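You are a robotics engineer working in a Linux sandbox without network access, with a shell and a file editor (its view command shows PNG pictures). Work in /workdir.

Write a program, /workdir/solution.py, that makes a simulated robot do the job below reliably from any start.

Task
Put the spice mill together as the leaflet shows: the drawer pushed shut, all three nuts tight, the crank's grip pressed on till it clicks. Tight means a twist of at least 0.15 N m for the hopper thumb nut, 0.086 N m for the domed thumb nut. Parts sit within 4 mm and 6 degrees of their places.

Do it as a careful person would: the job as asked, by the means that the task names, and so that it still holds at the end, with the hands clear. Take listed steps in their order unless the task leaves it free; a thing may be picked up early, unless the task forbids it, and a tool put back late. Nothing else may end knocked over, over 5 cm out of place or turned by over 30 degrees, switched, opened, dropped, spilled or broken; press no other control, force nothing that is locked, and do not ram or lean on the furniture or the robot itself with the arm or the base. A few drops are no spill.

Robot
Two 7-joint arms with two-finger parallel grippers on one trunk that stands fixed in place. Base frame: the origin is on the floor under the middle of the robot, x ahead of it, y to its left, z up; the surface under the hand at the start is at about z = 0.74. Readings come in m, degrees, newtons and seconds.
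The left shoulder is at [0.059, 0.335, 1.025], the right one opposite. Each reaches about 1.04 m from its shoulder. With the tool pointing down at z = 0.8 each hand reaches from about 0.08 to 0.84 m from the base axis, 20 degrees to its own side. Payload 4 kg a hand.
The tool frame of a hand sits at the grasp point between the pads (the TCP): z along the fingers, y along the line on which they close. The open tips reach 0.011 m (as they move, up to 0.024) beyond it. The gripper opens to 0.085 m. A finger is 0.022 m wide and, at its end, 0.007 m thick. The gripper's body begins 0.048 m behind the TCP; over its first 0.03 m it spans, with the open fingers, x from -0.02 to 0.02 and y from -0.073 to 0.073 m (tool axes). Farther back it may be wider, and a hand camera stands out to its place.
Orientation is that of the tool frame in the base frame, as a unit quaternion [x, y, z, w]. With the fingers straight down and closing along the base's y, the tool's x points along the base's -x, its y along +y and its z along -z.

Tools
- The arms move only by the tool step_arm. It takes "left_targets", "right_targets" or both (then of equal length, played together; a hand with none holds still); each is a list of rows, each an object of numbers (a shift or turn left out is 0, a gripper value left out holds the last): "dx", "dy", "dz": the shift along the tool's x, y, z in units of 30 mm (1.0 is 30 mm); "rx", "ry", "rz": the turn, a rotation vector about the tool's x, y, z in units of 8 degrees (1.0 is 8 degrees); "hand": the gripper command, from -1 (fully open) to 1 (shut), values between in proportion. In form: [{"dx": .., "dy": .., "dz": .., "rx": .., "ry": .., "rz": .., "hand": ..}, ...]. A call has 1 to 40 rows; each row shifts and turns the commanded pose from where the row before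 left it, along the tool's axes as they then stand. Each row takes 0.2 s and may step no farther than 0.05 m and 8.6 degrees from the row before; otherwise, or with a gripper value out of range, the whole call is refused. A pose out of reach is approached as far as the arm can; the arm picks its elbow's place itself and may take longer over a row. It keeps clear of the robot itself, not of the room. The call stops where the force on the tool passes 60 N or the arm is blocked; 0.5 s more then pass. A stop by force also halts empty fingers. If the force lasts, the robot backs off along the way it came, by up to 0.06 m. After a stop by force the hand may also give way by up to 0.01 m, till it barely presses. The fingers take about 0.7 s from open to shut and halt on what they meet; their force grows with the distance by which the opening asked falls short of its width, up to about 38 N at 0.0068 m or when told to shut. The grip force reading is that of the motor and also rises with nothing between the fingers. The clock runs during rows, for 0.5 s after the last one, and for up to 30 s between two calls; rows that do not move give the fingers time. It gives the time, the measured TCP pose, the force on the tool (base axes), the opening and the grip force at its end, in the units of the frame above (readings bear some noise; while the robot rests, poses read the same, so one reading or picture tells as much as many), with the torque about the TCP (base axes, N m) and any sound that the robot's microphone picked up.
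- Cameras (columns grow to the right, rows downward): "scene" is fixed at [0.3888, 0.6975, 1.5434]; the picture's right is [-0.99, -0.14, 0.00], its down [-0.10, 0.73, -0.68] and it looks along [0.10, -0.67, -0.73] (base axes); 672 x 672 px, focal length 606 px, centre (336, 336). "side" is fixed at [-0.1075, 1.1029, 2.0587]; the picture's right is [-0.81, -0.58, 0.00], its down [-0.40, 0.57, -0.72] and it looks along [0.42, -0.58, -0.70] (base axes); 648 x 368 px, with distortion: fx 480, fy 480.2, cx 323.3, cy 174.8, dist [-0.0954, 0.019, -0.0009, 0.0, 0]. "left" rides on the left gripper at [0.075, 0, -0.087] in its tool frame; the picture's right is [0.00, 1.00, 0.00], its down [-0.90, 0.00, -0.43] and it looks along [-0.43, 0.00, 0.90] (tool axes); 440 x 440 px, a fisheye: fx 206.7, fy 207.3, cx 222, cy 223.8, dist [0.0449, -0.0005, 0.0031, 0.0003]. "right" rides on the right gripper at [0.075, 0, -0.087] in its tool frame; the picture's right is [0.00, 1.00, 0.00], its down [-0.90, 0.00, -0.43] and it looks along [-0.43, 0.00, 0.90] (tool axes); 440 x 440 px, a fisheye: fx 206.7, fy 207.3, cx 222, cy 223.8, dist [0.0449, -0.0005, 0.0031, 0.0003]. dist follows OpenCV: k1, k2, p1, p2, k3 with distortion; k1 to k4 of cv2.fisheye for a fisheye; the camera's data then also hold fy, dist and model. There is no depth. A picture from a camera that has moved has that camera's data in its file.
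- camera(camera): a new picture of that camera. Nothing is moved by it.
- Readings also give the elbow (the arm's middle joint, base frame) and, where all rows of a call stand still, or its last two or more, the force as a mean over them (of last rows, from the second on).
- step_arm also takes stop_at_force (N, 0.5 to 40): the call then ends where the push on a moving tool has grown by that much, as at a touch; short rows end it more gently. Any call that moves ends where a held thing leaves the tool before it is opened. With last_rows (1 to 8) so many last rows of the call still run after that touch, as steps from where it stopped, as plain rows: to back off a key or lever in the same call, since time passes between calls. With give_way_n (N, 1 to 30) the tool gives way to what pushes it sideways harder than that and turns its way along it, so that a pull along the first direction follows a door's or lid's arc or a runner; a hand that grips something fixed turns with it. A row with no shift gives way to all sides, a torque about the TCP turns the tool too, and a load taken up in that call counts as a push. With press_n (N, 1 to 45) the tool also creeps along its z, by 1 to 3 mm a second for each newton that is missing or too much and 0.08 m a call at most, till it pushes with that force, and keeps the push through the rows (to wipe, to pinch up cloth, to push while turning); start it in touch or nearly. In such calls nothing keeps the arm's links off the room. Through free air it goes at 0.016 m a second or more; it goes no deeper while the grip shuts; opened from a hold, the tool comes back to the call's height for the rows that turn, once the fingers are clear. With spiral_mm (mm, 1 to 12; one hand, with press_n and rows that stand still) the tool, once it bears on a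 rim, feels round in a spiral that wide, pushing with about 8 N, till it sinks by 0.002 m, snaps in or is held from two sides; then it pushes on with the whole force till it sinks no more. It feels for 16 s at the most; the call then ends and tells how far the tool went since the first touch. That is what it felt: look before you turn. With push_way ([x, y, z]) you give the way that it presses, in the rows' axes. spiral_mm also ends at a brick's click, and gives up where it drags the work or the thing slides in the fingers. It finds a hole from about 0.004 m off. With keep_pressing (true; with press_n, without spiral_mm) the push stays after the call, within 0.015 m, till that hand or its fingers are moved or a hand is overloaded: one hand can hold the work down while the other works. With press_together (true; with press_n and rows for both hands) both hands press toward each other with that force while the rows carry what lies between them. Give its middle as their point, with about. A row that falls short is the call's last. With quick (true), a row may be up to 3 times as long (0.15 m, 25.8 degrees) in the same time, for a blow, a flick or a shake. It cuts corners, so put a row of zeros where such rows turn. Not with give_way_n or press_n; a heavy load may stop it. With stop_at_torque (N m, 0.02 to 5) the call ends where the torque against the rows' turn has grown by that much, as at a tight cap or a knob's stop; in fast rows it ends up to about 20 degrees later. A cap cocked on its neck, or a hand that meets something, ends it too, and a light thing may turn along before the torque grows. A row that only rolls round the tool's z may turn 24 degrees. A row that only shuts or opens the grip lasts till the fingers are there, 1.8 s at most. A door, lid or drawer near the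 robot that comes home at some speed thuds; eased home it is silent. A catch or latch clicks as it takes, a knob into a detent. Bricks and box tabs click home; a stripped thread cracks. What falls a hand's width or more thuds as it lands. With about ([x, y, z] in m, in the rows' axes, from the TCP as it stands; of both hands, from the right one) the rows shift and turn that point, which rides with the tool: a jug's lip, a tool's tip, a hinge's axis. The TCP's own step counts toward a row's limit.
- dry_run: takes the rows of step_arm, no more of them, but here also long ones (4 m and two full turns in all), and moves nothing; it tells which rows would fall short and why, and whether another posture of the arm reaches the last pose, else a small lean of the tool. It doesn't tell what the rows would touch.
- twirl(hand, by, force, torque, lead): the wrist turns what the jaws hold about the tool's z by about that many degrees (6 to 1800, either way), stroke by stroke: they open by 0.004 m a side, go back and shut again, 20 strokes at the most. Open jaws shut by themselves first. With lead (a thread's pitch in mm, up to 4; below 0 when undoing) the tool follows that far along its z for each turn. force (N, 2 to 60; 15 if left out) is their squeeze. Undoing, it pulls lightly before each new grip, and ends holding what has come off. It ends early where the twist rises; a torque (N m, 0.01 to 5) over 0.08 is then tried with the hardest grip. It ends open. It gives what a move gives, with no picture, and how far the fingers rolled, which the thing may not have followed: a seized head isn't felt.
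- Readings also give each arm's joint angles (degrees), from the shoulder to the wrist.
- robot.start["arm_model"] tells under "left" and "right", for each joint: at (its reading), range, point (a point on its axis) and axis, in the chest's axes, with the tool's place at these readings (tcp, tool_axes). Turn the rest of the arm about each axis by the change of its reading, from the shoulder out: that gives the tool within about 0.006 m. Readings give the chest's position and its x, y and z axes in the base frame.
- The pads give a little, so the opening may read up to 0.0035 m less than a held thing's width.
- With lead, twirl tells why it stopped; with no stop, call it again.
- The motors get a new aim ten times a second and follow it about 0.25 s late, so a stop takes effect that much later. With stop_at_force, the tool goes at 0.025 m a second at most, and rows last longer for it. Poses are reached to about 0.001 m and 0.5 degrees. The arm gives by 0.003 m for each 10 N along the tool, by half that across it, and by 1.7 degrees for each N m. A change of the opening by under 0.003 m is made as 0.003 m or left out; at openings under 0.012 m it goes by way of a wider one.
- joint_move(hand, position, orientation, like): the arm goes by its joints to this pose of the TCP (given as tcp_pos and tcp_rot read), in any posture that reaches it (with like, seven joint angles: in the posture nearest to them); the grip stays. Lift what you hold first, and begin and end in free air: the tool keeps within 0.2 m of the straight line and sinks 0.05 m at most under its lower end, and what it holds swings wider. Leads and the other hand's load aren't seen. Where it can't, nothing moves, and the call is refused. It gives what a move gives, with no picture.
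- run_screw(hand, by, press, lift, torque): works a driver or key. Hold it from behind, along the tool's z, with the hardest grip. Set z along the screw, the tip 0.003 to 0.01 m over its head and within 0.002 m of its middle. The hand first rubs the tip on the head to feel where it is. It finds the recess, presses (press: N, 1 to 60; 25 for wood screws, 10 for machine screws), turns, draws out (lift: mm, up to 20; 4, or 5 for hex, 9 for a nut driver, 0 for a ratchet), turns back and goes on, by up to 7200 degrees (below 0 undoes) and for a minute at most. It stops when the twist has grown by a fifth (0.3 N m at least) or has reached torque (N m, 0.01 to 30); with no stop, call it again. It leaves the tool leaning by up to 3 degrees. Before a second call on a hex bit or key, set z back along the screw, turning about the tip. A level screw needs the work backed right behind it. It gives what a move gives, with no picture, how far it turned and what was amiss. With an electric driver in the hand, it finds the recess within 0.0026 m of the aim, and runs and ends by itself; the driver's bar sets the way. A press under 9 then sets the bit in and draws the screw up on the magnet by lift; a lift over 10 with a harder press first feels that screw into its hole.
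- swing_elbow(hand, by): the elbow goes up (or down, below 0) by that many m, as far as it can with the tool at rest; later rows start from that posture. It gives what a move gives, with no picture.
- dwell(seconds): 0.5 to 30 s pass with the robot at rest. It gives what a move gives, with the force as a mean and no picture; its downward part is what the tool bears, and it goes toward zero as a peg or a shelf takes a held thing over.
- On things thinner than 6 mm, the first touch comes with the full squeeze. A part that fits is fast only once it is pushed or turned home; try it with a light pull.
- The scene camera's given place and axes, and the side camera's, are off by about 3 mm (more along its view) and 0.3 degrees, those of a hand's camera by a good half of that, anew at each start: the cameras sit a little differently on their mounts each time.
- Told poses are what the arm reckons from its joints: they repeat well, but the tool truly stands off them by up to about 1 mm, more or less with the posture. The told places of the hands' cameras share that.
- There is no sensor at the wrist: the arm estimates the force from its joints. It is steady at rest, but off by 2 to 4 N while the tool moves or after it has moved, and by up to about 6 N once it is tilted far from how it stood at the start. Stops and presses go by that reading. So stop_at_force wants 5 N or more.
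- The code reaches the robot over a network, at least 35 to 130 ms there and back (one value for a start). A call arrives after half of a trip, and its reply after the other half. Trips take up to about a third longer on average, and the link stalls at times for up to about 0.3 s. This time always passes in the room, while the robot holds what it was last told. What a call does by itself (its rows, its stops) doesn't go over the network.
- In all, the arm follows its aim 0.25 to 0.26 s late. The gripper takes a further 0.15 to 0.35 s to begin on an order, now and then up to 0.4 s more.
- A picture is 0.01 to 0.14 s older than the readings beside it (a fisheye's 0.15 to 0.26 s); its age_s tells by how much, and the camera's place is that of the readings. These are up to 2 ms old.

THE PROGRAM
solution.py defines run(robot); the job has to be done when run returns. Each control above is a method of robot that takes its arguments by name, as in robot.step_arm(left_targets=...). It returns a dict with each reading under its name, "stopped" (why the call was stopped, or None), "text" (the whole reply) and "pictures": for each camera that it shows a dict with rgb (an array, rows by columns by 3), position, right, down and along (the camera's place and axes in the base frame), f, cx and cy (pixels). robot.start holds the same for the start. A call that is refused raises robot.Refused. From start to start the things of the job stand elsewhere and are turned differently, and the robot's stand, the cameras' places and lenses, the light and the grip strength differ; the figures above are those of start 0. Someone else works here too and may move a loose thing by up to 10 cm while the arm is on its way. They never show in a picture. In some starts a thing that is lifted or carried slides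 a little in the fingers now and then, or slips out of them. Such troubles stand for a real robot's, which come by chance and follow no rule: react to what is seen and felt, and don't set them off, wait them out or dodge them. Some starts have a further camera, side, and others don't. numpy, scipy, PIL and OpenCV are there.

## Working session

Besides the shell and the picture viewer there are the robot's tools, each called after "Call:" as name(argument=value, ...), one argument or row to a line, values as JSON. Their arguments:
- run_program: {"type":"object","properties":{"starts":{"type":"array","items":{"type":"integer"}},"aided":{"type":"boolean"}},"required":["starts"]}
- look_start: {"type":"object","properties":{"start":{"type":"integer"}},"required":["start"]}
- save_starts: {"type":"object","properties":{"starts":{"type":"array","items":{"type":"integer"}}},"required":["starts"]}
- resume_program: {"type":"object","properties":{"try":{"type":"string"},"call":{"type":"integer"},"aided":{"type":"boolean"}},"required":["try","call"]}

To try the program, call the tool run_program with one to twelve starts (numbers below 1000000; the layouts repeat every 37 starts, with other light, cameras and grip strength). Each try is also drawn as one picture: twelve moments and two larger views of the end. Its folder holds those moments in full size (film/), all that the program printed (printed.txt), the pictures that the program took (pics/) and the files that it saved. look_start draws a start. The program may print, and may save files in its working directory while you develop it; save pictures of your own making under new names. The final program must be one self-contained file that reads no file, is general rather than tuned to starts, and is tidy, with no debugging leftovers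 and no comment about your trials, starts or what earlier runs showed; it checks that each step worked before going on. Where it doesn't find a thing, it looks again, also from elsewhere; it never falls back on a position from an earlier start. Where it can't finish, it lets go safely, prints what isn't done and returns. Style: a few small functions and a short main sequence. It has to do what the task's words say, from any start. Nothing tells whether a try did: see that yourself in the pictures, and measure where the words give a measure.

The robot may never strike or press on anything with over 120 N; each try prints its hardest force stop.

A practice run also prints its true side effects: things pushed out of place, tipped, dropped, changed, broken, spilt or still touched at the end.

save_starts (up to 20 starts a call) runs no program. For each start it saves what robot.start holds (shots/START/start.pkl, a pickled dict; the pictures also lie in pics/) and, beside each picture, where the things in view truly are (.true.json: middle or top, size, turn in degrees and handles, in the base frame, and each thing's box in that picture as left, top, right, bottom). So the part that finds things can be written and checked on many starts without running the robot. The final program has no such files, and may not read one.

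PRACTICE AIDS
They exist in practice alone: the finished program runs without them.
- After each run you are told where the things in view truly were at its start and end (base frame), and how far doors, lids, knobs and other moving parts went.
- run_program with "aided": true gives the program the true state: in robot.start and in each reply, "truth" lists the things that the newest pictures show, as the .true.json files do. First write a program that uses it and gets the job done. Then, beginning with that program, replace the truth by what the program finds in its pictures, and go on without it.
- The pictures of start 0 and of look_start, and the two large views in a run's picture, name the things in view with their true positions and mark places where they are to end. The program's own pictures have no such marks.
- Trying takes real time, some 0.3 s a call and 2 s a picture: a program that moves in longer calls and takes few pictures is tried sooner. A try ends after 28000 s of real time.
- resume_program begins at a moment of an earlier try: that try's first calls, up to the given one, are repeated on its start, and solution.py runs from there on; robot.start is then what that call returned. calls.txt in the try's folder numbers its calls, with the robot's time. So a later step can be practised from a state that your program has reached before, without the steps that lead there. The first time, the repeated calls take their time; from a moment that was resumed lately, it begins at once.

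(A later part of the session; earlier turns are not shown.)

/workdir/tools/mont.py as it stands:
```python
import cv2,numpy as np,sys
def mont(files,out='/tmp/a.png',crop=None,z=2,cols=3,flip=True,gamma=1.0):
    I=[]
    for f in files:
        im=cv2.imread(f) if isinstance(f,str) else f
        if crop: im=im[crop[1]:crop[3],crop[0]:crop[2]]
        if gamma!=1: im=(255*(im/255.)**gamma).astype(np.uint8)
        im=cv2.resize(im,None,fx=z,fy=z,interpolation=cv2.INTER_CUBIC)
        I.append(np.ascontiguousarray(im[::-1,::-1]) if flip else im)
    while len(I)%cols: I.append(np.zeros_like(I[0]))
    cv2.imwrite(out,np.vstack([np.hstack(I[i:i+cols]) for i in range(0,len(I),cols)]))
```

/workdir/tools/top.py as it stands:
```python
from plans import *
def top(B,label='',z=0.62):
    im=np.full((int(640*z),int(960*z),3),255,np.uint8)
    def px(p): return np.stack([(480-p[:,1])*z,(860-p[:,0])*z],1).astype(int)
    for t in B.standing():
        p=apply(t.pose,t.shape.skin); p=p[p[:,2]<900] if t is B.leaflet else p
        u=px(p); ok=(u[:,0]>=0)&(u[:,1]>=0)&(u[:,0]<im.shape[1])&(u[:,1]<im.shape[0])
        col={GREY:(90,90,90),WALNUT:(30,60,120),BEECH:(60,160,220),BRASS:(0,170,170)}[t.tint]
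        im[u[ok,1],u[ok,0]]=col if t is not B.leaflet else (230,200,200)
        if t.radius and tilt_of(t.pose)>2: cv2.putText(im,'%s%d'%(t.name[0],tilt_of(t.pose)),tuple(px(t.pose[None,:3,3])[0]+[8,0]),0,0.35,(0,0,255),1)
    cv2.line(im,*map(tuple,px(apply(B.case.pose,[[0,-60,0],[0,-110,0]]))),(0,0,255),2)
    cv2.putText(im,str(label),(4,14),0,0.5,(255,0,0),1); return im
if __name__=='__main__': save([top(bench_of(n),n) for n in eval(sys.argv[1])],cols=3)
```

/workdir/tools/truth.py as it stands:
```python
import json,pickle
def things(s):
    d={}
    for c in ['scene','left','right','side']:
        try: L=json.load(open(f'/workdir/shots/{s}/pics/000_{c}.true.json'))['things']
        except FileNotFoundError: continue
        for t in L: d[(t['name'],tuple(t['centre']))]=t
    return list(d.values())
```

```bash
cd /workdir; cat src/i_steps.py; cat tools/harness.py; cat /tmp/e.py; cat b; cat exp/full.py
```

```text
# ---------------------------------------------------------------- the steps of the leaflet

FRONT, SHUT = np.array([0, -58.5, 30]), shift(0, -6, FLOOR)


def find_parts(bench):
    for _ in range(3):
        survey(bench)
        if all(part.pose is not None for part in bench.parts):
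            break


def view_front(bench, pose, sideways):
    """A view of the side of the case that is its front if it has this pose; None if no hand gets there."""
    eyes = [FRONT + (x, -out, up) for out, up in ((130, 125), (110, 150), (160, 165), (80, 150), (110, 200)) for x in sideways]
    return peek(bench, apply(pose, [FRONT + (x, -5, -5) for x in range(-54, 55, 9)]), apply(pose, eyes))


def openness(view, pose):
    """How much darker the middle of the front is than the ends of the walls beside it."""
    def shade(xs):
        points = apply(pose, [(x, FRONT[1], z) for x in xs for z in range(14, 36, 2)])
        return np.log(np.median(view.image[view.index(view.project(points))][:, 0]) + 5)
    return max(shade(side * np.arange(50, 57)) - shade(side * np.arange(38, 45)) for side in (-1, 1))


def find_front(bench):
    case, signs = bench.case, []
    for spin in (0, 180):
        view = view_front(bench, case.pose @ turn(Z, spin), (0, 40, -40, 80, -80))
        signs.append(openness(view, case.pose @ turn(Z, spin)) if view and confirm(bench, case, [view]) else None)
    if signs == [None, None]:
        raise Trouble("the sides of the case could not be seen")
    bench.put(case, case.pose @ turn(Z, 180 * np.argmax([0.3 if sign is None else sign for sign in signs])))


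def place_case(bench):
    """Sees to it that the case stands in reach, with room before its open side."""
    find_front(bench)
    for _ in range(10):
        bench.site, blockers = plan_site(bench)
        if blockers:
            set_aside(bench, blockers[0])
        elif bench.site is bench.case.pose:
            return
        else:
            arm, hold, pose, goal = plan_mounting(bench, bench.case, [bench.site])
            pick(arm, bench.case, hold, pose)
            put_down(arm, goal)
    raise Trouble("no room could be made before the case")


def insert_drawer(bench):
    case, drawer = bench.case, bench.things["drawer"]
    if bench.site is None or np.abs(case.pose - bench.site).max() > 20:
        place_case(bench)
    arm, _ = fetch(bench, drawer)

    def at(y, x=0.0, z=0.0):
        return case.pose @ shift(x, y, FLOOR + 2.2 + z) @ inv(arm.in_hand)

    arm.go(at(-135), 8)
    for x, z in ((0, 0), (0, 2), (1.2, 0.5), (-1.2, 0.5), (0, -1.5), (0, 4)):
        for _ in range(2):
            sight(arm, case)
            arm.settle(at(-127, x, z))
        free = arm.line(at(-108, x, z), 3, stop_at_force=6)
        sight(arm, case)
        if free and (inv(case.pose) @ arm.load)[1, 3] > -110:
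            break
        arm.line(at(-132), 5)
    else:
        raise Trouble("the drawer did not go into the case")
    for y in (-85, -48):
        arm.line(at(y), 4, stop_at_force=8)
        sight(arm, case)
    drawer.seat = inv(case.pose) @ arm.load
    arm.release()
    arm.rise(60, 10)
    bench.site = None


def drawer_out(bench):
    """Looks how far the drawer stands out of the case."""
    case, drawer = bench.case, bench.things["drawer"]
    view = view_front(bench, case.pose, (80, -80, 40, -40, 0))
    if view is None or not confirm(bench, case, [view]):
        raise Trouble("the front of the case could not be seen")
    hiders = bench.hiders(drawer, case.pose)
    out = max(np.arange(-1, 80), key=lambda y: support(drawer.shape, case.pose @ shift(y=-y) @ SHUT, [view], hiders)[0])
    drawer.seat = shift(y=-out) @ SHUT
    bench.put(case, case.pose)
    return out


def shut_drawer(bench):
    """Pushes the knob with the edge of the shut fingers till the drawer is seen to be home."""
    def pusher(out, side):
        return (bench.case.pose @ shift(0, -76 - out, 29) @ turn(X, 20) @ turn(Z, 90 * side) @ DOWN @ shift(11 * side, 0, -18))

    for _ in range(4):
        out = drawer_out(bench)
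        if out < 2:
            return
        ways = [(arm, side) for side in (1, -1) for arm in sorted(bench.arms, key=lambda arm: arm.aim is arm.home)
                if bench.clearance(pusher(out + 12, side), 0) > 3
                and all(arm.solve(pusher(y, side)) is not None for y in (out + 12, -3))]
        if not ways:
            break
        arm, side = ways[0]
        take_turn(arm, 0)
        arm.go(pusher(out + 12, side), 10)
        arm.line(pusher(-3, side), 4, stop_at_force=8)
        arm.line(pusher(25, side), 10)
        bench.things["drawer"].seat = SHUT
        bench.put(bench.case, bench.case.pose)
    raise Trouble("the drawer is not shut")


def ease_on(arm, nut):
    """A stroke with a back-turn after each step, which keeps the spindle's square in the middle of its play in the crank."""
    arm.roll([(-90 - arm.side * arm.joints[6]) / 12] * 12)
    arm.set_fingers(nut.width - 3)
    arm.roll([22, 23, 0, -15, 0] * 7)
    arm.set_fingers(nut.width + 10)
    nut.turned += 210


def tighten(arm, nut, torque, gently=False):
    """Runs a nut down its thread till it takes the torque, and checks that it is down and turns no more."""
    _, nut.pose = easiest(arm, nut, nut.alike(nut.pose), nut.holds[0])
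    come_down(arm, nut, nut.holds[0])
    arm.set_fingers(nut.width - 3)
    arm.follow([arm.aim @ turn(Z, 6 * k) for k in range(6)], press_n=4)
    for _ in range(12):
        if gently and 1650 < nut.turned < 2100:
            ease_on(arm, nut)
            continue
        rolled, tight = arm.twirl(580, torque)
        nut.turned += rolled
        nut.seat = shift(z=-min(THREAD, nut.turned / 360)) @ nut.seats[0]
        nut.pose = arm.bench.case.pose @ nut.seat
        if tight and rolled < 15 and nut.turned > 1600:
            arm.rise(50, 10)
            return
    raise Trouble(f"the {nut.name} did not get tight")


def fit_nut(bench, nut):
    mount(bench, nut)
    arm = min(bench.arms, key=lambda arm: easiest(arm, nut, nut.alike(nut.pose), nut.holds[0])[0] + (arm.aim is arm.home))
    tighten(arm, nut, 0.2)


def square_spindle(bench, seat):
    """Pinches the spindle's square and turns it to suit the crank's seat; learns just where the spindle stands."""
    case, spindle = bench.case, bench.things["spindle"]
    hold = shift(z=64 + tip_reach(7)) @ DOWN
    _, arm, yaw = min(((abs(joints[6]) + 50 * (arm.aim is arm.home), arm, yaw) for arm in bench.arms
                       for yaw in heading(seat[:3, 0]) + np.arange(0, 360, 90)
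                       if (joints := arm.solve(shift(z=30) @ spindle.pose @ turn(Z, yaw - heading(spindle.seat[:3, 0])) @ hold)) is not None),
                      key=first, default=(0, None, 0))
    if arm is None:
        raise Trouble("no hand reaches the spindle")

    def pinch(spin, up=0):
        return case.pose @ shift(*spindle.seat[:3, 3] + up * Z) @ turn(Z, yaw + spin) @ hold

    take_turn(arm, 18)
    arm.go(pinch(0, 25))
    reseat(bench, spindle, sight(arm, case))
    arm.line(pinch(0), 5, stop_at_force=6)
    for spin in (0, 45, 22, -22):
        arm.line(pinch(spin))
        arm.set_fingers(0)
        arm.follow([arm.aim] * 3)
        if arm.opening < 7.9:
            break
        arm.set_fingers(18)
    arm.line(pinch(0))
    arm.set_fingers(18)
    arm.rise(25)
    spindle.seat = shift(*spindle.seat[:3, 3]) @ turn(Z, yaw)
    reseat(bench, spindle, sight(arm, case))


def fit_crank(bench):
    crank, (cost, seat) = bench.things["crank"], plan_crank(bench)
    if cost == np.inf:
        raise Trouble("no hand could steady the crank")
    if crank.seat is None and crank.pose is not None:
        square_spindle(bench, seat)
    crank.seats = [shift(*bench.things["spindle"].seat[:2, 3]) @ seat]
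    mount(bench, crank)


def read_crank(bench):
    """Looks where the crank points."""
    case, crank = bench.case, bench.things["crank"]
    eyes = [(x, y, z) for z in (165, 200) for x, y in ((60, 70), (60, -70), (130, 0), (-20, 0))]
    view = peek(bench, apply(crank.pose, grid(range(0, 100, 12), (-10, 10))), apply(crank.pose, eyes))
    if view is None or not confirm(bench, case, [view]):
        raise Trouble("the crank could not be seen")
    crank.pose = max(all_round(crank.pose, 3), key=lambda pose: support(crank.shape, pose, [view])[0])
    reseat(bench, crank, [view])


def fit_dome(bench):
    """Screws the domed nut on while the other hand keeps the crank, and with it the spindle, from turning."""
    dome = bench.things["domed nut"]
    dome.seats = all_round(shift(*bench.things["spindle"].seat[:2, 3], DOME_SEAT + THREAD))
    mount(bench, dome)
    read_crank(bench)
    _, arm, tool = plan_steadying(bench, bench.things["crank"].pose)
    if arm is None:
        raise Trouble("no hand reaches the crank's end")
    take_turn(arm, 40)
    arm.go(tool @ shift(z=-35))
    if not arm.line(tool, 6, stop_at_force=7):
        raise Trouble("the fingers met the crank")
    arm.set_fingers(22)
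    arm.busy = True
    try:
        tighten(arm.partner, dome, 0.15, gently=True)
    finally:
        arm.busy = False
    arm.partner.park()
    arm.set_fingers(40)
    arm.withdraw()


def press_grip(bench, grip):
    """Presses on the grip with the shut fingers till it snaps, then lifts the crank's end by as much as it gave."""
    hold = grip.holds[0]
    _, pose, arm = min(((cost + (arm.aim is arm.home), pose, arm) for arm in bench.arms
                        for cost, pose in [easiest(arm, grip, grip.alike(grip.pose), hold)]), key=first)
    on_top = shift(z=35 - grip.tips + tip_reach(0) - tip_reach(hold.width)) @ pose @ hold.pose
    take_turn(arm, 0)
    arm.go(shift(z=10) @ on_top, 5)
    arm.rise(-20, 2, stop_at_force=5)
    for force in range(12, 40, 6):
        if "snap" not in bench.sounds:
            arm.follow([arm.aim] * 8, press_n=force)
    sag = np.clip(on_top[2, 3] - arm.pose[2, 3], 0, 6)
    arm.rise(18, 6)
    arm.set_fingers(hold.width + SPARE_OPENING)
    arm.settle(shift(z=25) @ pose @ hold.pose)
    arm.rise(-25 - sag, 5, stop_at_force=7)
    arm.set_fingers(0)
    arm.rise(sag, 1, stop_at_force=8)
    arm.set_fingers(hold.width + SPARE_OPENING)
    arm.rise(50, 10)


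def fit_grip(bench):
    crank, grip = bench.things["crank"], bench.things["grip"]
    read_crank(bench)
    grip.seats = all_round(crank.seat @ shift(CRANK_PIN, 0, 7))
    if grip.seat is not None:
        grip.seat, grip.pose = grip.seats[0], bench.case.pose @ grip.seats[0]
    bench.sounds = ""
    mount(bench, grip)
    press_grip(bench, grip)
    if "snap" not in bench.sounds:
        raise Trouble("the grip did not click")


def on(name, action):
    return lambda bench: action(bench, bench.things[name])


STEPS = {
    "find the parts": find_parts,
    "stand the case in reach": place_case,
    "slide the drawer in": insert_drawer,
    "push the drawer shut": shut_drawer,
    "set the grinding ring in": on("ring", mount),
    "set the spindle in": on("spindle", mount),
    "set the hopper on": on("hopper", mount),
    "tighten the first hopper nut": on("first nut", fit_nut),
    "tighten the second hopper nut": on("second nut", fit_nut),
    "set the crank on": fit_crank,
    "tighten the domed nut": fit_dome,
    "press the grip on": fit_grip,
    "see that the drawer is still shut": shut_drawer,
}


def stand_clear(bench):
    for arm in bench.arms:
        arm.park()


def succeeds(robot, bench, *actions):
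    try:
        for action in actions:
            action(bench)
    except (Trouble, robot.Refused) as trouble:
        print("Trouble:", trouble)
        return False
    return True


def carry_out(robot, bench, step):
    """Does a step; after a trouble it frees the hands, looks the table over anew and tries again."""
    return succeeds(robot, bench, step) or any(succeeds(robot, bench, let_go, survey, step) for _ in range(9))


def run(robot):
    bench, left = Bench(robot), list(STEPS)
    while left and carry_out(robot, bench, STEPS[left[0]]):
        left.pop(0)
    if not any(succeeds(robot, bench, let_go, stand_clear) for _ in range(3)):
        left.append("take the hands clear")
    print("Not done: " + "; ".join(left) if left else "The spice mill is put together.")


# ================================================================ practice harness
import sys, pickle, base64, time, traceback
np.set_printoptions(precision=1, suppress=True, linewidth=200)
NAMES = {'case': 'mill case', 'drawer': 'mill drawer', 'ring': 'grinding ring', 'spindle': 'mill spindle', 'hopper': 'hopper',
         'crank': 'mill crank', 'first nut': 'hopper thumb nut', 'second nut': 'hopper thumb nut', 'domed nut': 'domed thumb nut',
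         'grip': 'crank grip', 'board': 'grey work board', 'leaflet': 'leaflet'}
class Proxy:
    def __init__(s, robot):
        s._r, s.n, s.start, s.Refused, s.t = robot, 0, dict(robot.start), robot.Refused, 0
        s.truth = robot.start.get('truth'); s.calls = open('calllog.txt', 'w', buffering=1)
    def __getattr__(s, k):
        f = getattr(s._r, k)
        def call(**kw):
            s.n += 1
            try: r = f(**kw)
            except s.Refused as e:
                s.calls.write(f'{s.n} {k} REFUSED {e}\n'); raise
            s.t = r.get('time', s.t); s.last = r
            if r.get('truth'): s.truth = r['truth']
            h = kw.get('hand') or kw.get('camera') or ('left' if 'left_targets' in kw else 'right')
            o = {a: (len(b) if isinstance(b, list) and a.endswith('targets') else b) for a, b in kw.items() if a not in ('position', 'orientation', 'like')}
            if k == 'dry_run': s.calls.write(f'{s.n} dry {r["text"][:200]!r}\n')
            elif h + '_tcp_pos' in r:
                s.calls.write(f'{s.n} {s.t} {k} {o} p={np.array(r[h+"_tcp_pos"])*1000} w={r[h+"_grip_width"]*1000:.1f} F={r[h+"_ft_force"]} T={r[h+"_wrist_torque"]} j={np.round(r[h+"_joint angles"]).astype(int)} {r["stopped"] or ""} {[(a, r[a]) for a in r if not a.startswith(("left_", "right_", "chest", "text", "pictures", "truth", "time", "stopped", "left j", "right j"))] or ""}\n')
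            return r
        return call
_look = Arm.look
VIEWS = []
def look(self):
    v = _look(self); p = self.robot.last['pictures'][self.name]; v.n = self.robot.n
    ok, jpg = cv2.imencode('.png', p['rgb'])
    pickle.dump(dict(pic={k: x for k, x in p.items() if k != 'rgb'}, png=jpg, tool=v.tool, mount=self.mount, opening=self.opening, hand=self.name,
                     poses={k: t.pose for k, t in self.bench.things.items()}, held=self.held and self.held.name, in_hand=self.in_hand, truth=self.robot.last.get('truth')),
                open(f'v{v.n:04d}.pkl', 'wb'))
    return v
Arm.look = look
def P(pose):
    return 'None' if pose is None else f'{pose[:3,3]} yaw {heading(pose[:3,0]):.1f} tilt {tilt_of(pose):.1f}' + (f' to {heading(pose[:3,2]):.0f}' if tilt_of(pose) > 0.3 else '')
def say(*a): print(f'[{ROBOT.n} {ROBOT.t:.0f}s]', *a, flush=True)
def ckpt(bench, tag, left):
    d = dict(n=ROBOT.n, start={k: ROBOT.start[k] for k in ('arm_model', 'chest axes', 'chest position')}, left=left, site=bench.site,
             things={k: {a: b for a, b in vars(t).items() if a in ('pose', 'seat', 'seats', 'turned')} for k, t in bench.things.items()},
             arms={a.name: dict(aim=None if a.aim is a.home else a.aim, mount=a.mount, cast=a.cast, held=a.held and a.held.name, in_hand=a.in_hand, hold=a.hold and vars(a.hold)) for a in bench.arms})
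    pickle.dump(d, open(f'ck_{tag}.pkl', 'wb')); say('checkpoint', tag)
def truth_list():
    return [t for t in ROBOT.truth or [] if abs(t['centre'][1]) < 0.5]
def true_of(t, pose=None):
    c = apply(t.pose if pose is None else pose, t.shape.middle); m = [x for x in truth_list() if x['name'] == NAMES[t.name]]
    return min(m, key=lambda x: np.linalg.norm(np.array(x['centre']) * 1000 - c)) if m else None
def err(t):
    x = t.pose is not None and true_of(t)
    if not x: return ''
    return f"err {apply(t.pose, t.shape.middle) - np.array(x['centre']) * 1000} tilt {x['tilt']}" + (f" dyaw {wrap(heading(t.pose[:3, 0]) - x['yaw'], t.period):.1f}" if t.period else f" yaw {x['yaw']}")
def wrapped(name):
    def deco(g):
        f = globals()[name]; globals()[name] = lambda *a, **k: g(f, *a, **k)
    return deco
LAST = {}
@wrapped('best_fit')
def _(f, *a):
    r = f(*a); LAST['score'] = r[0]; return r
@wrapped('confirm')
def _(f, bench, thing, views, *a):
    old = thing.pose; r = f(bench, thing, views, *a)
    say('confirm', thing.name, '%.2f' % LAST['score'], 'moved', thing.pose[:3, 3] - old[:3, 3], '%.1f' % np.linalg.norm(rotvec(thing.pose @ inv(old))), err(thing), '' if r else 'FAILED'); return r
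@wrapped('search')
def _(f, bench, thing, spots, views):
    r = f(bench, thing, spots, views)
    say('search', thing.name, P(thing.pose), '%.2f' % LAST['adopt'], err(thing), [p[:3, 3] for p in r] or ''); return r
@wrapped('adopt')
def _(f, bench, thing, score, pose, views):
    f(bench, thing, score, pose, views); LAST['adopt'] = score
@wrapped('look_closer')
def _(f, bench, thing, poses, views):
    f(bench, thing, poses, views); say('closer', thing.name, P(thing.pose), '%.2f' % LAST['adopt'], err(thing))
@wrapped('find_sheet')
def _(f, thing, guesses, views, *a):
    f(thing, guesses, views, *a); say('sheet', thing.name, P(thing.pose), '%.2f' % support(thing.shape, thing.pose, views)[0])
@wrapped('refit')
def _(f, arm, view, **k):
    old, t = arm.in_hand, arm.held; f(arm, view, **k)
    say('in hand', t.name, arm.in_hand[:3, 3] - old[:3, 3], rotvec(arm.in_hand @ inv(old)), 'support %.2f %d' % support(t.shape, view.tool @ arm.in_hand, [view]), 'w %.1f' % arm.opening, err(t))
@wrapped('reseat')
def _(f, bench, part, views):
    f(bench, part, views); say('reseat', part.name, P(part.seat), 'support %.2f %d' % support(part.shape, part.pose, views, bench.hiders(part, part.pose)), err(part))
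@wrapped('openness')
def _(f, *a):
    r = f(*a); say('openness %.2f' % r); return r
@wrapped('drawer_out')
def _(f, bench):
    r = f(bench); say('drawer out', r, err(bench.things['drawer'])); return r
@wrapped('leave')
def _(f, arm, seat):
    t, b = arm.held, arm.bench; say('leave', t.name, 'at', P(inv(b.case.pose @ seat) @ arm.load)); f(arm, seat)
    say('left', t.name, 'credit %.2f' % LAST['score'], err(t))
@wrapped('sink')
def _(f, arm, seat, feel):
    r = f(arm, seat, feel); say('sink', arm.held.name, '%.1f' % r); return r
@wrapped('read_crank')
def _(f, bench):
    f(bench); y = {t['name']: t for t in truth_list()}
    if 'mill spindle' in y and 'mill crank' in y: say('OFFSET %.0f' % wrap(y['mill spindle']['yaw'] - y['mill crank']['yaw'], 90), 'tilts', y['mill spindle']['tilt'], y['mill crank']['tilt'])
@wrapped('tighten')
def _(f, arm, nut, *a, **k):
    f(arm, nut, *a, **k); say('TIGHT', nut.name, nut.turned)
@wrapped('sight')
def _(f, *a):
    r = f(*a); LAST['view'] = r[-1]; return r
@wrapped('plan_site')
def _(f, bench):
    t0 = time.process_time(); r = f(bench); say('plan_site', 'stay' if r[0] is bench.case.pose else P(r[0]), [t.name for t in r[1]], '%.0fs' % (time.process_time() - t0)); return r
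@wrapped('plan_move')
def _(f, bench, thing):
    t0 = time.process_time(); r = f(bench, thing)
    if r is None: say('plan_move', thing.name, 'NONE', '%.0fs' % (time.process_time() - t0)); return r
    a, h, p, g = r; w = h.width; h = h.pose
    say('plan_move', thing.name, a.name, 'from', P(p), 'to', P(g), 'leans %.0f %.0f w %.0f' % (180 - tilt_of(p @ h), 180 - tilt_of(g @ h), w), '%.0fs' % (time.process_time() - t0)); return r
@wrapped('pick')
def _(f, arm, thing, hold, pose):
    say('pick', thing.name, arm.name, P(pose)); f(arm, thing, hold, pose)
def traced(step):
    def call(*a):
        try: return step(*a)
        except (Trouble, ROBOT.Refused) as e:
            say('TROUBLE', e, [f.name for f in traceback.extract_tb(e.__traceback__) if f.name not in ('_', '<lambda>', 'call')]); raise
    return call
let_go, survey, stand_clear = traced(let_go), traced(survey), traced(stand_clear)
def begin(robot):
    global ROBOT
    sys.stdout = open('log.txt', 'w', buffering=1)
    ROBOT = Proxy(robot)
    d = CKPT and pickle.loads(base64.b64decode(CKPT))
    if d: ROBOT.start.update(d['start']); ROBOT.n = d['n']
    bench = Bench(ROBOT); left = list(STEPS)
    if d:
        left, bench.site = d['left'], d['site']
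        for k, v in d['things'].items(): vars(bench.things[k]).update(v)
        for a in bench.arms:
            vars(a).update(d['arms'][a.name]); a.held = a.held and bench.things[a.held]; a.hold = a.hold and Hold(**a.hold)
            if a.aim is None: a.aim = a.home
    return bench, left
def steps(bench, left, until=None):
    while left and left[0] != until:
        say('STEP', left[0])
        if not carry_out(ROBOT, bench, traced(STEPS[left[0]])): say('GAVE UP', left[0]); return False
        left.pop(0); ckpt(bench, '%02d' % (len(STEPS) - len(left)), left)
    return True
def run(robot):
    bench, left = begin(robot)
    try: main(bench, left)
    except Exception: say('CRASH'); traceback.print_exc(file=sys.stdout)
    say('END')
import sys; sys.path.insert(0,'/workdir/tools')
from plans import *
from top import top
def from_ck(run,k):
    d=pickle.load(open(f'{rundir(run)}/ck_{k:02d}.pkl','rb')); B=empty_bench(); B.site=d['site']
    for k,v in d['things'].items(): vars(B.things[k]).update(v)
    return B
if __name__=='__main__':
  I=[]
  for s in (74,76,90,91):
    B=from_ck(f'038_start{s}',3); I.append(top(B,s)); out=-B.things['drawer'].seat[1,3]-6
    def pusher(out, side): return (B.case.pose @ shift(0, -76 - out, 29) @ turn(X, 20) @ turn(Z, 90 * side) @ DOWN @ shift(11 * side, 0, -18))
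    print(s,P(B.case.pose),'out',round(out))
    for side in (1,-1): print('  side',side,'clear %.1f'%B.clearance(pusher(out+12,side),0),[(a.name,[round(a.stretch(apply(pusher(y,side),-WRIST*Z))) for y in (out+12,-3)],[a.solve(pusher(y,side)) is not None for y in (out+12,-3)]) for a in B.arms])
  save(I,cols=2)
#!/bin/bash
cd /workdir; python3 tools/build.py exp/$1.py $2
def main(bench, left):
    steps(bench, left); any(succeeds(ROBOT, bench, let_go, stand_clear) for _ in range(3)); say('LEFT', left)
```

```bash
cd /workdir; cat tools/events.py; OMP_NUM_THREADS=1 python3 tools/events.py 038 2>&1 | cut -c1-220 | head -80; cat tools/plans.py
```

```text
# things that jumped between two pictures without being held, and slips with their outcome
import sys; sys.path.insert(0,'/workdir/tools')
from dev import *
from sv import NAMES
for d in sorted(sum([glob.glob(f'/workdir/runs/{r}_*') for r in sys.argv[1:]],[])):
    log=open(d+'/log.txt').read(); calls={int(c.split()[0]):c for c in open(d+'/calllog.txt')}
    picks=[(int(n),NAMES[t]) for n,t in re.findall(r'\[(\d+) \d+s\] pick (.*?) (?:left|right)',log)]
    slips=[(int(n),NAMES[t]) for n,t in re.findall(r'\[(\d+) \d+s\] TROUBLE the (.*?) slipped',log)]
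    last={}; out=[]
    for f in sorted(glob.glob(d+'/v*.pkl')):
        n=int(f[-8:-4]); v=pickle.load(open(f,'rb')); T=[t for t in v['truth'] or [] if t['name'] in NAMES.values() and abs(t['centre'][1])<.56]
        for t in T:
            k=t['name']; c=np.array(t['centre'])*1000
            if k=='hopper thumb nut': continue
            if k in last:
                m,c0,tl,held=last[k]; s=[a for a,b in slips if m<=a<=n and b==k]
                if s: out.append(f"slip {k.split()[-1]} z{re.search(r'p=.\s*\S+\s+\S+\s+(\d+)',calls[s[0]]).group(1)} went {np.hypot(*(c-c0)[:2]):.0f} tilt {tl}>{t['tilt']}")
                elif np.hypot(*(c-c0)[:2])>15 and not held and not (v['held'] and NAMES[v['held']]==k) and not (k=='mill drawer' and abs(c[2]-782)<2):
                    out.append(f"JUMP {k.split()[-1]} {m}-{n} by {np.hypot(*(c-c0)[:2]):.0f} z{c[2]:.0f} (going for {[b.split()[-1] for a,b in picks if a<n][-1:]})")
            last[k]=n,c,t['tilt'],bool(v['held']) and NAMES[v['held']]==k
    print(d[14:],'; '.join(out[:7]))
038_start100 JUMP grip 133-137 by 73 z753 (going for ['ring']); JUMP grip 137-139 by 79 z752 (going for ['ring'])
038_start103 
038_start105 slip case z877 went 8 tilt 0>0; JUMP hopper 243-248 by 98 z779 (going for ['drawer']); JUMP case 256-265 by 30 z794 (going for ['drawer']); slip drawer z820 went 454 tilt 0>46; JUMP ring 256-265 by 81 z760 (
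038_start107 JUMP case 541-556 by 17 z794 (going for ['nut']); JUMP ring 541-556 by 19 z826 (going for ['nut']); JUMP spindle 541-556 by 18 z861 (going for ['nut']); JUMP hopper 541-556 by 17 z845 (going for ['nut'])
038_start74 
038_start76 
038_start77 
038_start82 slip ring z823 went 31 tilt 0>0; slip spindle z785 went 2 tilt 98>98; slip nut z863 went 7 tilt 0>0; slip nut z796 went 0 tilt 0>0
038_start90 
038_start91 
038_start95 
038_start98 
import sys; sys.path.insert(0,'/workdir/tools')
from dev import *
def empty_bench():
    st={'chest position':[0,0,1.025],'stopped':None}
    for h in ('left','right'): st.update({h+'_tcp_pos':[.4,0,1.1],h+'_tcp_rot':[0,1,0,0],h+'_grip_width':.085,h+'_joint angles':[0]*7})
    class R: start=st
    return Bench(R)
def bench_of(n):
    d=pickle.load(open(f'/workdir/layouts/{n}.pkl','rb')); B=empty_bench()
    for k,p in d['poses'].items(): B.things[k].pose=p
    for t in [B.case]+B.parts:
        if tilt_of(t.pose)<(2 if t.period else 6): t.pose=B.resting(t,upright(t.pose))
    return B
def move(B,t0):
    c=time.process_time()
    for t in with_neighbours(B,t0):
        plan=plan_move(B,t)
        if plan: break
    else: raise Trouble('no way '+t0.name)
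    a,h,p,g=plan; B.put(t,g)
    print(f'  move {t.name} {a.name[0]} tilt {tilt_of(p):.0f}->{tilt_of(g):.0f} lean {180-tilt_of(p@h.pose):.0f}/{180-tilt_of(g@h.pose):.0f} w{h.width:.0f} l{h.length:.0f} to {g[:2,3].round()} {time.process_time()-c:.0f}s',flush=True)
def fetch_(B,t):
    for k in range(5):
        plan=tilt_of(t.pose)<2.5 and plan_mounting(B,t,[B.case.pose@s for s in t.seats])
        if plan: t.seat=inv(B.case.pose)@plan[3]; t.pose=plan[3]; return
        move(B,t)
    raise Trouble('loop '+t.name)
def whole(B):
    T=B.things
    for _ in range(10):
        c=time.process_time(); B.site,bl=plan_site(B)
        if bl: move(B,bl[0])
        elif B.site is B.case.pose: break
        else: print('  carry case to',P(B.site),'l%d'%plan_mounting(B,B.case,[B.site])[1].length,'%.0fs'%(time.process_time()-c)); B.put(B.case,B.site)
    else: raise Trouble('site loop')
    fetch_(B,T['drawer']); T['drawer'].seat=SHUT; B.put(B.case,B.case.pose); B.site=None
    for k in ('ring','spindle','hopper','first nut','second nut'): fetch_(B,T[k])
    c,seat=plan_crank(B); print('  crank yaw',round(heading(seat[:3,0])),'base',round(heading((B.case.pose@seat)[:3,0])),round(c,2))
    T['crank'].seats=[seat]; T['grip'].seats=all_round(seat@shift(85,0,7))
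    for k in ('crank','domed nut','grip'): fetch_(B,T[k])
if __name__=='__main__':
  for n in eval(sys.argv[1]):
    if not os.path.exists(f'/workdir/layouts/{n}.pkl'): continue
    B=bench_of(n); t0=time.process_time(); print('layout',n,'case',P(B.case.pose),flush=True)
    try: whole(B)
    except Trouble as e: print('  TROUBLE',e)
    print('  %.0fs'%(time.process_time()-t0),flush=True)
```

```bash
cd /workdir; d=$(ls -d runs/038_start105); grep -n "STEP\|TROUBLE\|pick \|plan_" $d/log.txt | cut -c1-200 | head -30; awk '$1>=240 && $1<=266' $d/calllog.txt | cut -c1-190; cat tools/dev.py | head -60
```

```text
1:[0 0s] STEP find the parts
17:[93 189s] STEP stand the case in reach
22:[108 228s] plan_site [628.8  20.9 752. ] yaw -15.7 tilt 0.0 ['hopper', 'domed nut'] 9s
23:[108 228s] plan_move hopper left from [676.8  10.8 752. ] yaw 88.9 tilt 0.0 to [601.6 334.2 752. ] yaw 180.0 tilt 0.0 leans 0 0 w 22 2s
24:[108 228s] pick hopper left [676.8  10.8 752. ] yaw 88.9 tilt 0.0
31:[130 268s] plan_site [628.8  20.9 752. ] yaw -15.7 tilt 0.0 ['domed nut'] 6s
32:[130 268s] plan_move domed nut left from [551.5 -81.5 756.5] yaw 86.5 tilt 118.0 to -93 to [442.3  66.7 764. ] yaw -80.0 tilt 90.0 to -80 leans 8 20 w 24 3s
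33:[130 268s] pick domed nut left [551.5 -81.5 756.5] yaw 86.5 tilt 118.0 to -93
40:[152 305s] plan_site [628.8  20.9 752. ] yaw -15.7 tilt 0.0 [] 5s
41:[152 305s] pick case left [498.7 219.  752. ] yaw 81.3 tilt 0.0
46:[167 330s] TROUBLE the case slipped out of the fingers ['place_case', 'put_down', 'go', 'follow', 'check_load']
62:[221 420s] plan_site [628.8  20.9 752. ] yaw -15.7 tilt 0.0 [] 5s
63:[221 420s] pick case left [507.8 212.7 752. ] yaw 77.8 tilt 0.0
70:[243 457s] plan_site stay [] 4s
72:[243 457s] STEP slide the drawer in
73:[243 457s] pick drawer left [455.2 400.  752. ] yaw 99.4 tilt 0.0
78:[258 489s] TROUBLE the drawer slipped out of the fingers ['insert_drawer', 'go', 'follow', 'check_load']
103:[379 733s] TROUBLE the right hand did not get to its goal: None ['survey', 'look_closer', 'peek_round', 'peek', 'go']
119:[495 950s] TROUBLE the left hand did not get to its goal: None ['survey', 'look_closer', 'peek_round', 'peek', 'go']
121:[500 957s] TROUBLE the left hand did not get to its goal: None ['survey', 'tour_board', 'tour', 'go']
141:[630 1194s] TROUBLE there is no room for the case ['insert_drawer', 'place_case', 'plan_site']
160:[699 1330s] TROUBLE there is no room for the case ['insert_drawer', 'place_case', 'plan_site']
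178:[768 1458s] TROUBLE there is no room for the case ['insert_drawer', 'place_case', 'plan_site']
196:[852 1597s] plan_site [598.8  21.2 752. ] yaw -15.7 tilt 0.0 ['crank'] 5s
197:[852 1597s] plan_move crank right from [522.8   7.4 752. ] yaw -148.7 tilt 0.0 to [487.4 153.6 752. ] yaw -120.0 tilt 0.0 leans 0 0 w 22 2s
198:[852 1597s] pick crank right [522.8   7.4 752. ] yaw -148.7 tilt 0.0
201:[864 1626s] TROUBLE the fingers met something at the crank ['insert_drawer', 'place_case', 'set_aside', 'pick', 'come_down']
218:[937 1721s] plan_site [598.8  21.2 752. ] yaw -15.7 tilt 0.0 ['crank'] 2s
219:[937 1721s] plan_move crank right from [523.    7.7 752. ] yaw -148.4 tilt 0.0 to [487.4 153.6 752. ] yaw -120.0 tilt 0.0 leans 0 0 w 22 1s
220:[937 1721s] pick crank right [523.    7.7 752. ] yaw -148.4 tilt 0.0
240 454.6 step_arm {'left_targets': 4, 'stop_at_force': 5} p=[628.8  20.9 839.6] w=51.9 F=[0.1, 0.5, 1.7] T=[-0.32, 0.32, 0.0] j=[ 19  60 -27  52  24  73  36]  
241 455.8 step_arm {'left_targets': 1} p=[628.5  21.1 838.6] w=62.9 F=[0.2, 0.6, 3.0] T=[-0.28, 0.05, 0.07] j=[ 19  60 -27  52  24  73  36]  
242 457.4 step_arm {'left_targets': 5} p=[629.2  20.8 878.9] w=62.9 F=[-0.2, -0.5, 0.0] T=[-0.06, -0.17, -0.16] j=[ 19  58 -27  48  23  78  37]  
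244 464.1 step_arm {'left_targets': 1} p=[629.3  21.  878.4] w=19.7 F=[-0.2, -0.5, -0.1] T=[-0.06, -0.16, -0.17] j=[ 19  58 -27  48  23  78  37]  
245 dry 'every row is in reach'
246 469.3 step_arm {'left_targets': 22} p=[503.5 407.8 860. ] w=19.7 F=[-0.2, -1.3, 0.3] T=[-0.01, 0.07, 0.0] j=[  1  32  17 102 -12  48 -78]  
247 470.1 joint_move {'hand': 'left'} p=[504.4 408.3 860.4] w=19.7 F=[-0.8, -2.0, 0.0] T=[0.19, -0.02, 0.03] j=[  1  32  17 102 -12  48 -78]  
249 472.2 step_arm {'left_targets': 3} p=[503.4 408.2 832. ] w=19.7 F=[0.2, 0.2, 1.1] T=[-0.26, -0.1, -0.16] j=[  1  35  16 104 -13  44 -77]  
251 474.8 step_arm {'left_targets': 5, 'stop_at_force': 7} p=[503.6 408.6 810. ] w=19.7 F=[0.0, -0.7, 2.4] T=[0.02, 0.08, -0.2] j=[  0  37  15 105 -14  40 -76]  
252 475.6 joint_move {'hand': 'left'} p=[503.6 408.6 810.1] w=19.7 F=[0.0, -0.7, 2.4] T=[0.04, 0.08, -0.17] j=[  0  37  15 105 -14  40 -76]  
253 477.0 step_arm {'left_targets': 1} p=[503.6 408.6 810.1] w=4.9 F=[-0.4, -0.2, 2.4] T=[-0.14, 0.09, -0.21] j=[  0  37  15 105 -14  40 -76]  
255 479.0 step_arm {'left_targets': 4} p=[503.8 407.9 824.8] w=4.9 F=[0.1, 0.5, 0.0] T=[-0.11, 0.02, -0.13] j=[  1  35  16 104 -14  42 -77]  
257 dry 'every row is in reach'
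258 489.2 step_arm {'left_targets': 36} p=[ 578.7 -156.4  820.6] w=0.0 F=[0.9, -0.6, 1.0] T=[-0.01, 0.04, -0.13] j=[ 42  71  -7  24   6  84 -29] stopped in row 36 (left hand): the held thing
259 490.4 step_arm {'left_targets': 1} p=[ 578.6 -157.2  821.8] w=9.6 F=[0.8, -3.0, 2.4] T=[0.23, 0.25, -0.2] j=[ 42  71  -7  24   6  85 -29]  
260 491.8 step_arm {'left_targets': 4} p=[ 578.4 -156.5  860.5] w=9.9 F=[0.1, 0.8, 0.1] T=[-0.17, 0.04, -0.15] j=[ 42  70  -7  19   6  90 -29]  
261 493.6 step_arm {'left_targets': 1} p=[ 578.5 -156.4  860.5] w=84.7 F=[0.2, -0.1, 0.7] T=[-0.17, 0.14, -0.21] j=[ 42  70  -7  19   6  91 -29]  
262 dry 'every row is in reach'
263 500.0 step_arm {'left_targets': 28} p=[479.6 430.2 905. ] w=85.3 F=[1.4, -0.7, 1.5] T=[0.13, 0.26, -0.1] j=[-33  28 -28 101  16  54  89]  
264 500.9 joint_move {'hand': 'left'} p=[479.6 430.2 905. ] w=85.3 F=[1.3, -0.6, 1.6] T=[0.08, 0.24, -0.1] j=[-33  28 -28 101  16  54  88]  
266 dry 'every row is in reach'
import sys,pickle,glob,os,time,json
sys.path.insert(0,'/workdir/tools')
from mont import mont
from truth import things
DBG=[]
for f in sorted(glob.glob('/workdir/src/?_*.py')): exec(compile(open(f).read(),f,'exec'))
np.set_printoptions(precision=2,suppress=True,linewidth=200)
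def rundir(run): return run if run.startswith('/') else sorted(glob.glob(f'/workdir/runs/*{run}'))[-1]
def vload(run,n,mount=None):
    d=pickle.load(open(n if isinstance(n,str) else f'{rundir(run)}/v{n:04d}.pkl','rb')); p=dict(d['pic'],rgb=cv2.imdecode(d['png'],1))
    v=View(p,d['tool']@(d['mount'] if mount is None else mount),d['tool'],d['opening']); v.raw=p['rgb']; v.d=d; return v
def vlist(run): return [int(os.path.basename(f)[1:5]) for f in sorted(glob.glob(rundir(run)+'/v0*.pkl')+glob.glob(rundir(run)+'/v1*.pkl'))]
def overlay(v,items,half=None,size=480,gamma=0.7,centre=None,label=None):
    pts=[v.project(apply(p,v.edges(s,p,[(s2,p2) for s2,p2 in items if p2 is not p])[:,0])) for s,p in items]
    a=np.vstack(pts+[np.zeros((0,2))]); c=((a.min(0)+a.max(0))/2 if len(a) else np.array([220,220])) if centre is None else np.array(centre)
    half=half or ((a.max(0)-a.min(0)).max()/2+6 if len(a) else 220); z=size/2/half
    M=np.array([[-z,0,size/2+z*c[0]],[0,-z,size/2+z*c[1]]])
    im=cv2.warpAffine((255*(v.raw[:,:,::-1]/255.)**gamma).astype(np.uint8),M,(size,size),flags=cv2.INTER_CUBIC)
    for u in a@M[:,:2].T+M[:,2]: cv2.circle(im,(int(round(u[0]*8)),int(round(u[1]*8))),7,(0,0,255),-1,cv2.LINE_AA,3)
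    if label is not None: cv2.putText(im,str(label),(4,16),0,0.5,(0,255,255),1)
    return im
def save(I,cols=3,out='/tmp/a.png'): mont(I,out=out,z=1,cols=cols,flip=False)
def rect(v,T,ur,vr,z=5,grid=10,gamma=0.6):
    a=np.arange(ur[0],ur[1],1/z); b=np.arange(vr[1],vr[0],-1/z)
    uv=v.project(apply(T,np.stack(np.broadcast_arrays(a[None],b[:,None],0),-1))).astype(np.float32)
    im=cv2.remap(v.raw[:,:,::-1].copy(),uv[...,0],uv[...,1],cv2.INTER_CUBIC)
    im=(255*(im/255.)**gamma).astype(np.uint8); g=im.copy()
    for x in np.arange(np.ceil(ur[0]/grid),ur[1]/grid):
        i=int(round((x*grid-ur[0])*z)); cv2.line(g,(i,0),(i,len(b)),(255,255,0),1); cv2.putText(im,str(int(x*grid)),(i-8,10),0,0.35,(0,0,255),1)
    for x in np.arange(np.ceil(vr[0]/grid),vr[1]/grid):
        i=int(round((vr[1]-x*grid)*z)); cv2.line(g,(0,i),(len(a),i),(255,255,0),1); cv2.putText(im,str(int(x*grid)),(0,i+3),0,0.35,(0,0,255),1)
    return cv2.addWeighted(im,0.85,g,0.15,0)
def facing(v,p):
    d=v.eye-p; return shift(*p)@turn(Z,heading(d)+90)@turn(X,90)
def P(pose):
    return 'None' if pose is None else f'{pose[:3,3]} yaw {heading(pose[:3,0]):.1f} tilt {tilt_of(pose):.1f}' + (f' to {heading(pose[:3,2]):.0f}' if tilt_of(pose) > 0.3 else '')
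def tpose(v,name,T=make_things()):
    N={'case':'mill case','drawer':'mill drawer','ring':'grinding ring','spindle':'mill spindle','hopper':'hopper','crank':'mill crank','first nut':'hopper thumb nut','second nut':'hopper thumb nut','domed nut':'domed thumb nut','grip':'crank grip'}
    m=[x for x in v.d['truth'] if x['name']==N[name]]; b=v.d['poses'][name]
    if not m: return None
    x=min(m,key=lambda x:0 if b is None else np.linalg.norm(np.array(x['centre'])*1000-b[:3,3]))
    return shift(*np.array(x['centre'])*1000)@turn(Z,x['yaw'])@shift(*-T[name].shape.middle)
def logged(run,pat): return re.findall(r'\[(\d+) \d+s\] '+pat,open(rundir(run)+'/log.txt').read())
```

```bash
cd /workdir; d=$(ls -d runs/038_start105); awk '($1>=374 && $1<=381) || ($1>=490 && $1<=502)' $d/calllog.txt | cut -c1-330; d=runs/038_start107; grep "TROUBLE" $d/log.txt | cut -c1-250
```

```text
374 713.2 joint_move {'hand': 'right'} p=[442.5 -97.4 802.7] w=85.3 F=[2.4, 1.2, 3.5] T=[-0.21, 0.21, 0.08] j=[ 59  43  43 106 -39  46 -86]  [('heard', 'thud, thud')]
376 718.9 step_arm {'right_targets': 1} p=[442.5 -97.3 802.8] w=85.3 F=[2.1, 1.1, 3.5] T=[-0.19, 0.18, 0.07] j=[ 59  43  43 106 -39  46 -86]  
377 721.5 step_arm {'right_targets': 9} p=[ 442.2  -97.9 1000.2] w=85.3 F=[-0.3, -0.8, 0.8] T=[0.15, 0.06, -0.15] j=[  66   27   53   90  -22   74 -100]  
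378 730.3 joint_move {'hand': 'right'} p=[ 448.6 -111.8  999.7] w=85.3 F=[0.3, -0.4, 2.6] T=[0.06, 0.13, 0.09] j=[29 21  0 89  0 70 60]  
379 732.9 step_arm {'right_targets': 10} p=[ 456.  -111.3  802. ] w=86.1 F=[4.3, -3.0, 22.0] T=[-0.09, -0.71, -0.01] j=[ 29  37  -1 106   2  35  59]  
380 733.7 step_arm {'right_targets': 1} p=[ 455.6 -111.3  801.9] w=86.1 F=[3.9, -2.8, 21.5] T=[-0.08, -0.68, 0.01] j=[ 29  37   0 106   2  35  58]  
381 735.1 step_arm {'right_targets': 4} p=[ 448.4 -112.   831.2] w=85.3 F=[-0.4, 1.1, 1.0] T=[-0.2, -0.13, -0.15] j=[ 28  34  -2 104   2  42  60]  
490 938.8 step_arm {'left_targets': 28} p=[494.1  -6.3 802.7] w=85.3 F=[0.2, 0.5, 3.0] T=[-0.04, -0.01, -0.08] j=[ 44  47  12  83 -11  51 -89]  
491 939.6 joint_move {'hand': 'left'} p=[493.9  -6.4 802.5] w=85.3 F=[0.2, 1.2, 2.8] T=[-0.19, 0.02, -0.1] j=[ 44  47  12  83 -11  51 -89]  
493 941.1 step_arm {'left_targets': 1} p=[494.   -6.4 802.6] w=85.3 F=[0.1, 1.2, 2.7] T=[-0.17, -0.01, -0.11] j=[ 44  47  12  83 -11  51 -89]  
494 dry 'every row is in reach'
495 949.6 step_arm {'left_targets': 35} p=[523.5  25.1 817.5] w=85.6 F=[-10.2, 1.5, 26.5] T=[0.9, 0.36, 0.13] j=[ 14  54 -39  78  36  62  91]  
496 950.4 step_arm {'left_targets': 1} p=[523.7  24.9 817.6] w=85.6 F=[-10.2, 1.6, 26.9] T=[0.9, 0.36, 0.11] j=[ 14  54 -39  78  36  62  91]  
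497 951.8 step_arm {'left_targets': 4} p=[526.6  26.1 843.6] w=85.3 F=[0.9, -0.6, -1.9] T=[0.05, 0.16, -0.17] j=[ 12  51 -40  78  35  63  92]  
498 952.5 step_arm {'left_targets': 1} p=[526.5  26.3 842.8] w=85.3 F=[0.9, -0.6, -2.0] T=[0.05, 0.14, -0.17] j=[ 12  51 -40  78  35  63  92]  
499 dry 'every row is in reach'
500 957.4 step_arm {'left_targets': 20} p=[533.8 433.  880.4] w=85.3 F=[1.0, -0.7, 1.4] T=[-0.06, 0.22, -0.04] j=[-33  38 -32  92  21  56  85]  
501 958.1 step_arm {'left_targets': 1} p=[533.6 433.  880.4] w=85.3 F=[0.7, -0.5, 1.4] T=[0.03, 0.23, -0.09] j=[-33  37 -32  92  21  56  85]  
502 959.8 step_arm {'left_targets': 5} p=[533.3 434.1 920.4] w=85.3 F=[-0.1, 0.7, 0.2] T=[-0.13, 0.12, -0.24] j=[-34  34 -33  89  19  62  87]  
[372 817s] TROUBLE it found no way there; nothing moved ['fit_nut', 'mount', 'fetch', 'set_aside', 'put_down', 'go', 'settle', '_answer']
[444 922s] TROUBLE the second nut slipped out of the fingers ['fit_nut', 'mount', 'lower', 'go', 'follow', 'check_load']
[556 1282s] TROUBLE the case is not where it was ['fit_crank', 'square_spindle', 'sight']
```

```bash
cd /workdir; d=runs/038_start107; awk '($1>=536 && $1<=556)' $d/calllog.txt | cut -c1-400; grep -n "second nut" $d/log.txt | tail -8 | cut -c1-200
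```

```text
536 dry 'every row is in reach'
537 1070.5 step_arm {'left_targets': 1} p=[432.8 219.2 910.1] w=36.4 F=[-0.1, -0.1, -2.5] T=[-0.19, -0.09, 0.04] j=[ -1  22 -23 109  11  51   1]  
538 1071.3 joint_move {'hand': 'left'} p=[433.  219.3 910.3] w=36.4 F=[0.2, -0.5, -2.6] T=[-0.15, -0.03, -0.03] j=[ -1  22 -23 109  11  51   1]  
540 1073.4 step_arm {'left_targets': 3} p=[433.  219.3 882.1] w=36.4 F=[0.5, -0.9, -1.0] T=[-0.11, 0.1, 0.03] j=[  0  25 -22 111  12  46   0]  
542 1075.9 step_arm {'left_targets': 5, 'stop_at_force': 7} p=[432.8 218.9 860.2] w=36.4 F=[0.6, 0.0, -0.5] T=[-0.24, 0.04, 0.19] j=[  1  27 -21 112  14  43  -1]  
543 1076.8 joint_move {'hand': 'left'} p=[433.  218.9 860.7] w=36.4 F=[0.5, 0.2, -0.4] T=[-0.28, 0.02, 0.19] j=[  1  27 -21 112  14  42  -1]  
544 1078.4 step_arm {'left_targets': 1} p=[433.  219.  860.7] w=21.6 F=[-0.3, 0.4, 2.3] T=[-0.29, -0.02, 0.17] j=[  1  27 -21 112  14  42  -1]  
545 1080.2 step_arm {'left_targets': 6, 'press_n': 4} p=[433.  218.7 860.1] w=21.3 F=[0.9, -2.0, 3.5] T=[-0.05, 0.13, -0.04] j=[ -5  29 -29 112  19  44  23]  
546 1126.0 twirl {'hand': 'left', 'by': 580, 'lead': 1.0, 'force': 15, 'torque': 0.2} p=[432.9 219.8 857.7] w=32.5 F=[0.4, 0.3, -1.6] T=[-0.16, 0.11, 0.12] j=[ -8  30 -34 112  24  45  58]  [('fingers rolled', 580.0), ('strokes', 5)]
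547 1172.5 twirl {'hand': 'left', 'by': 580, 'lead': 1.0, 'force': 15, 'torque': 0.2} p=[432.7 220.7 855.9] w=32.5 F=[-0.5, -1.3, -1.5] T=[-0.14, -0.12, 0.01] j=[-13  33 -42 113  31  46  91]  [('fingers rolled', 580.0), ('strokes', 5)]
548 1218.9 twirl {'hand': 'left', 'by': 580, 'lead': 1.0, 'force': 15, 'torque': 0.2} p=[431.3 221.5 853.9] w=32.5 F=[-0.5, -0.1, -2.2] T=[-0.17, -0.27, 0.03] j=[-19  36 -52 113  39  49 125]  [('fingers rolled', 580.0), ('strokes', 5)]
549 1260.0 twirl {'hand': 'left', 'by': 580, 'lead': 1.0, 'force': 15, 'torque': 0.2} p=[431.9 221.9 851.4] w=32.5 F=[-1.1, -0.1, -1.3] T=[-0.35, -0.37, -0.03] j=[-21  38 -55 114  42  49 133] the twist at the wrist rose to the torque asked for [('fingers rolled', 388.0), ('strokes', 4)]
550 1271.2 twirl {'hand': 'left', 'by': 580, 'lead': 1.0, 'force': 15, 'torque': 0.2} p=[432.1 222.5 851.6] w=32.5 F=[-0.2, -0.2, -0.5] T=[-0.17, -0.1, 0.08] j=[-21  38 -55 114  42  50 135] the twist at the wrist rose to the torque asked for [('fingers rolled', 1.0), ('strokes', 2)]
551 1273.0 step_arm {'left_targets': 6} p=[432.1 222.4 901.4] w=32.5 F=[-0.5, -0.6, -2.6] T=[-0.14, -0.26, 0.03] j=[-25  34 -61 110  36  57 140]  
552 1274.4 step_arm {'left_targets': 1} p=[432.2 222.2 901.1] w=18.5 F=[-0.4, -0.4, -2.4] T=[-0.15, -0.25, 0.02] j=[-25  34 -61 110  36  57 140]  
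553 dry 'every row is in reach'
554 1280.7 step_arm {'left_targets': 26} p=[489.9 164.9 931. ] w=18.5 F=[-0.9, -0.6, -0.9] T=[0.01, -0.19, 0.1] j=[  9  28 -17  93   9  60  -1]  
555 1281.6 joint_move {'hand': 'left'} p=[489.6 165.7 930.3] w=18.5 F=[-0.2, -0.8, -1.2] T=[-0.01, -0.05, 0.17] j=[  9  28 -17  94   9  60  -1]  
182:[527 1055s] in hand second nut [-0.   0.   0.3] [-0. -0.  0.] support 0.71 65 w 21.6 err [-0.2 -0.6 -0.3] tilt 0 yaw 10.0
184:[529 1057s] in hand second nut [-0.  0.  0.] [-0. -0.  0.] support 0.73 65 w 21.6 err [-0.2 -0.2  0.2] tilt 0 yaw 10.0
186:[531 1062s] sink second nut 0.3
187:[531 1062s] leave second nut at [-0.  -0.3  0.3] yaw -0.2 tilt 0.2
189:[534 1065s] left second nut credit 0.78 err [-0.2 -1.  -0.8] tilt 0 yaw 10.0
190:[539 1071s] confirm second nut 0.78 moved [ 0.   0.2 -0. ] 0.0 err [-0.2 -0.8 -0.8] tilt 0 yaw 10.0 
191:[541 1073s] confirm second nut 0.79 moved [-0.  0. -0.] 0.0 err [-0.2 -0.8 -0.8] tilt 0 yaw 10.0 
192:[551 1273s] TIGHT second nut 2129.0
```

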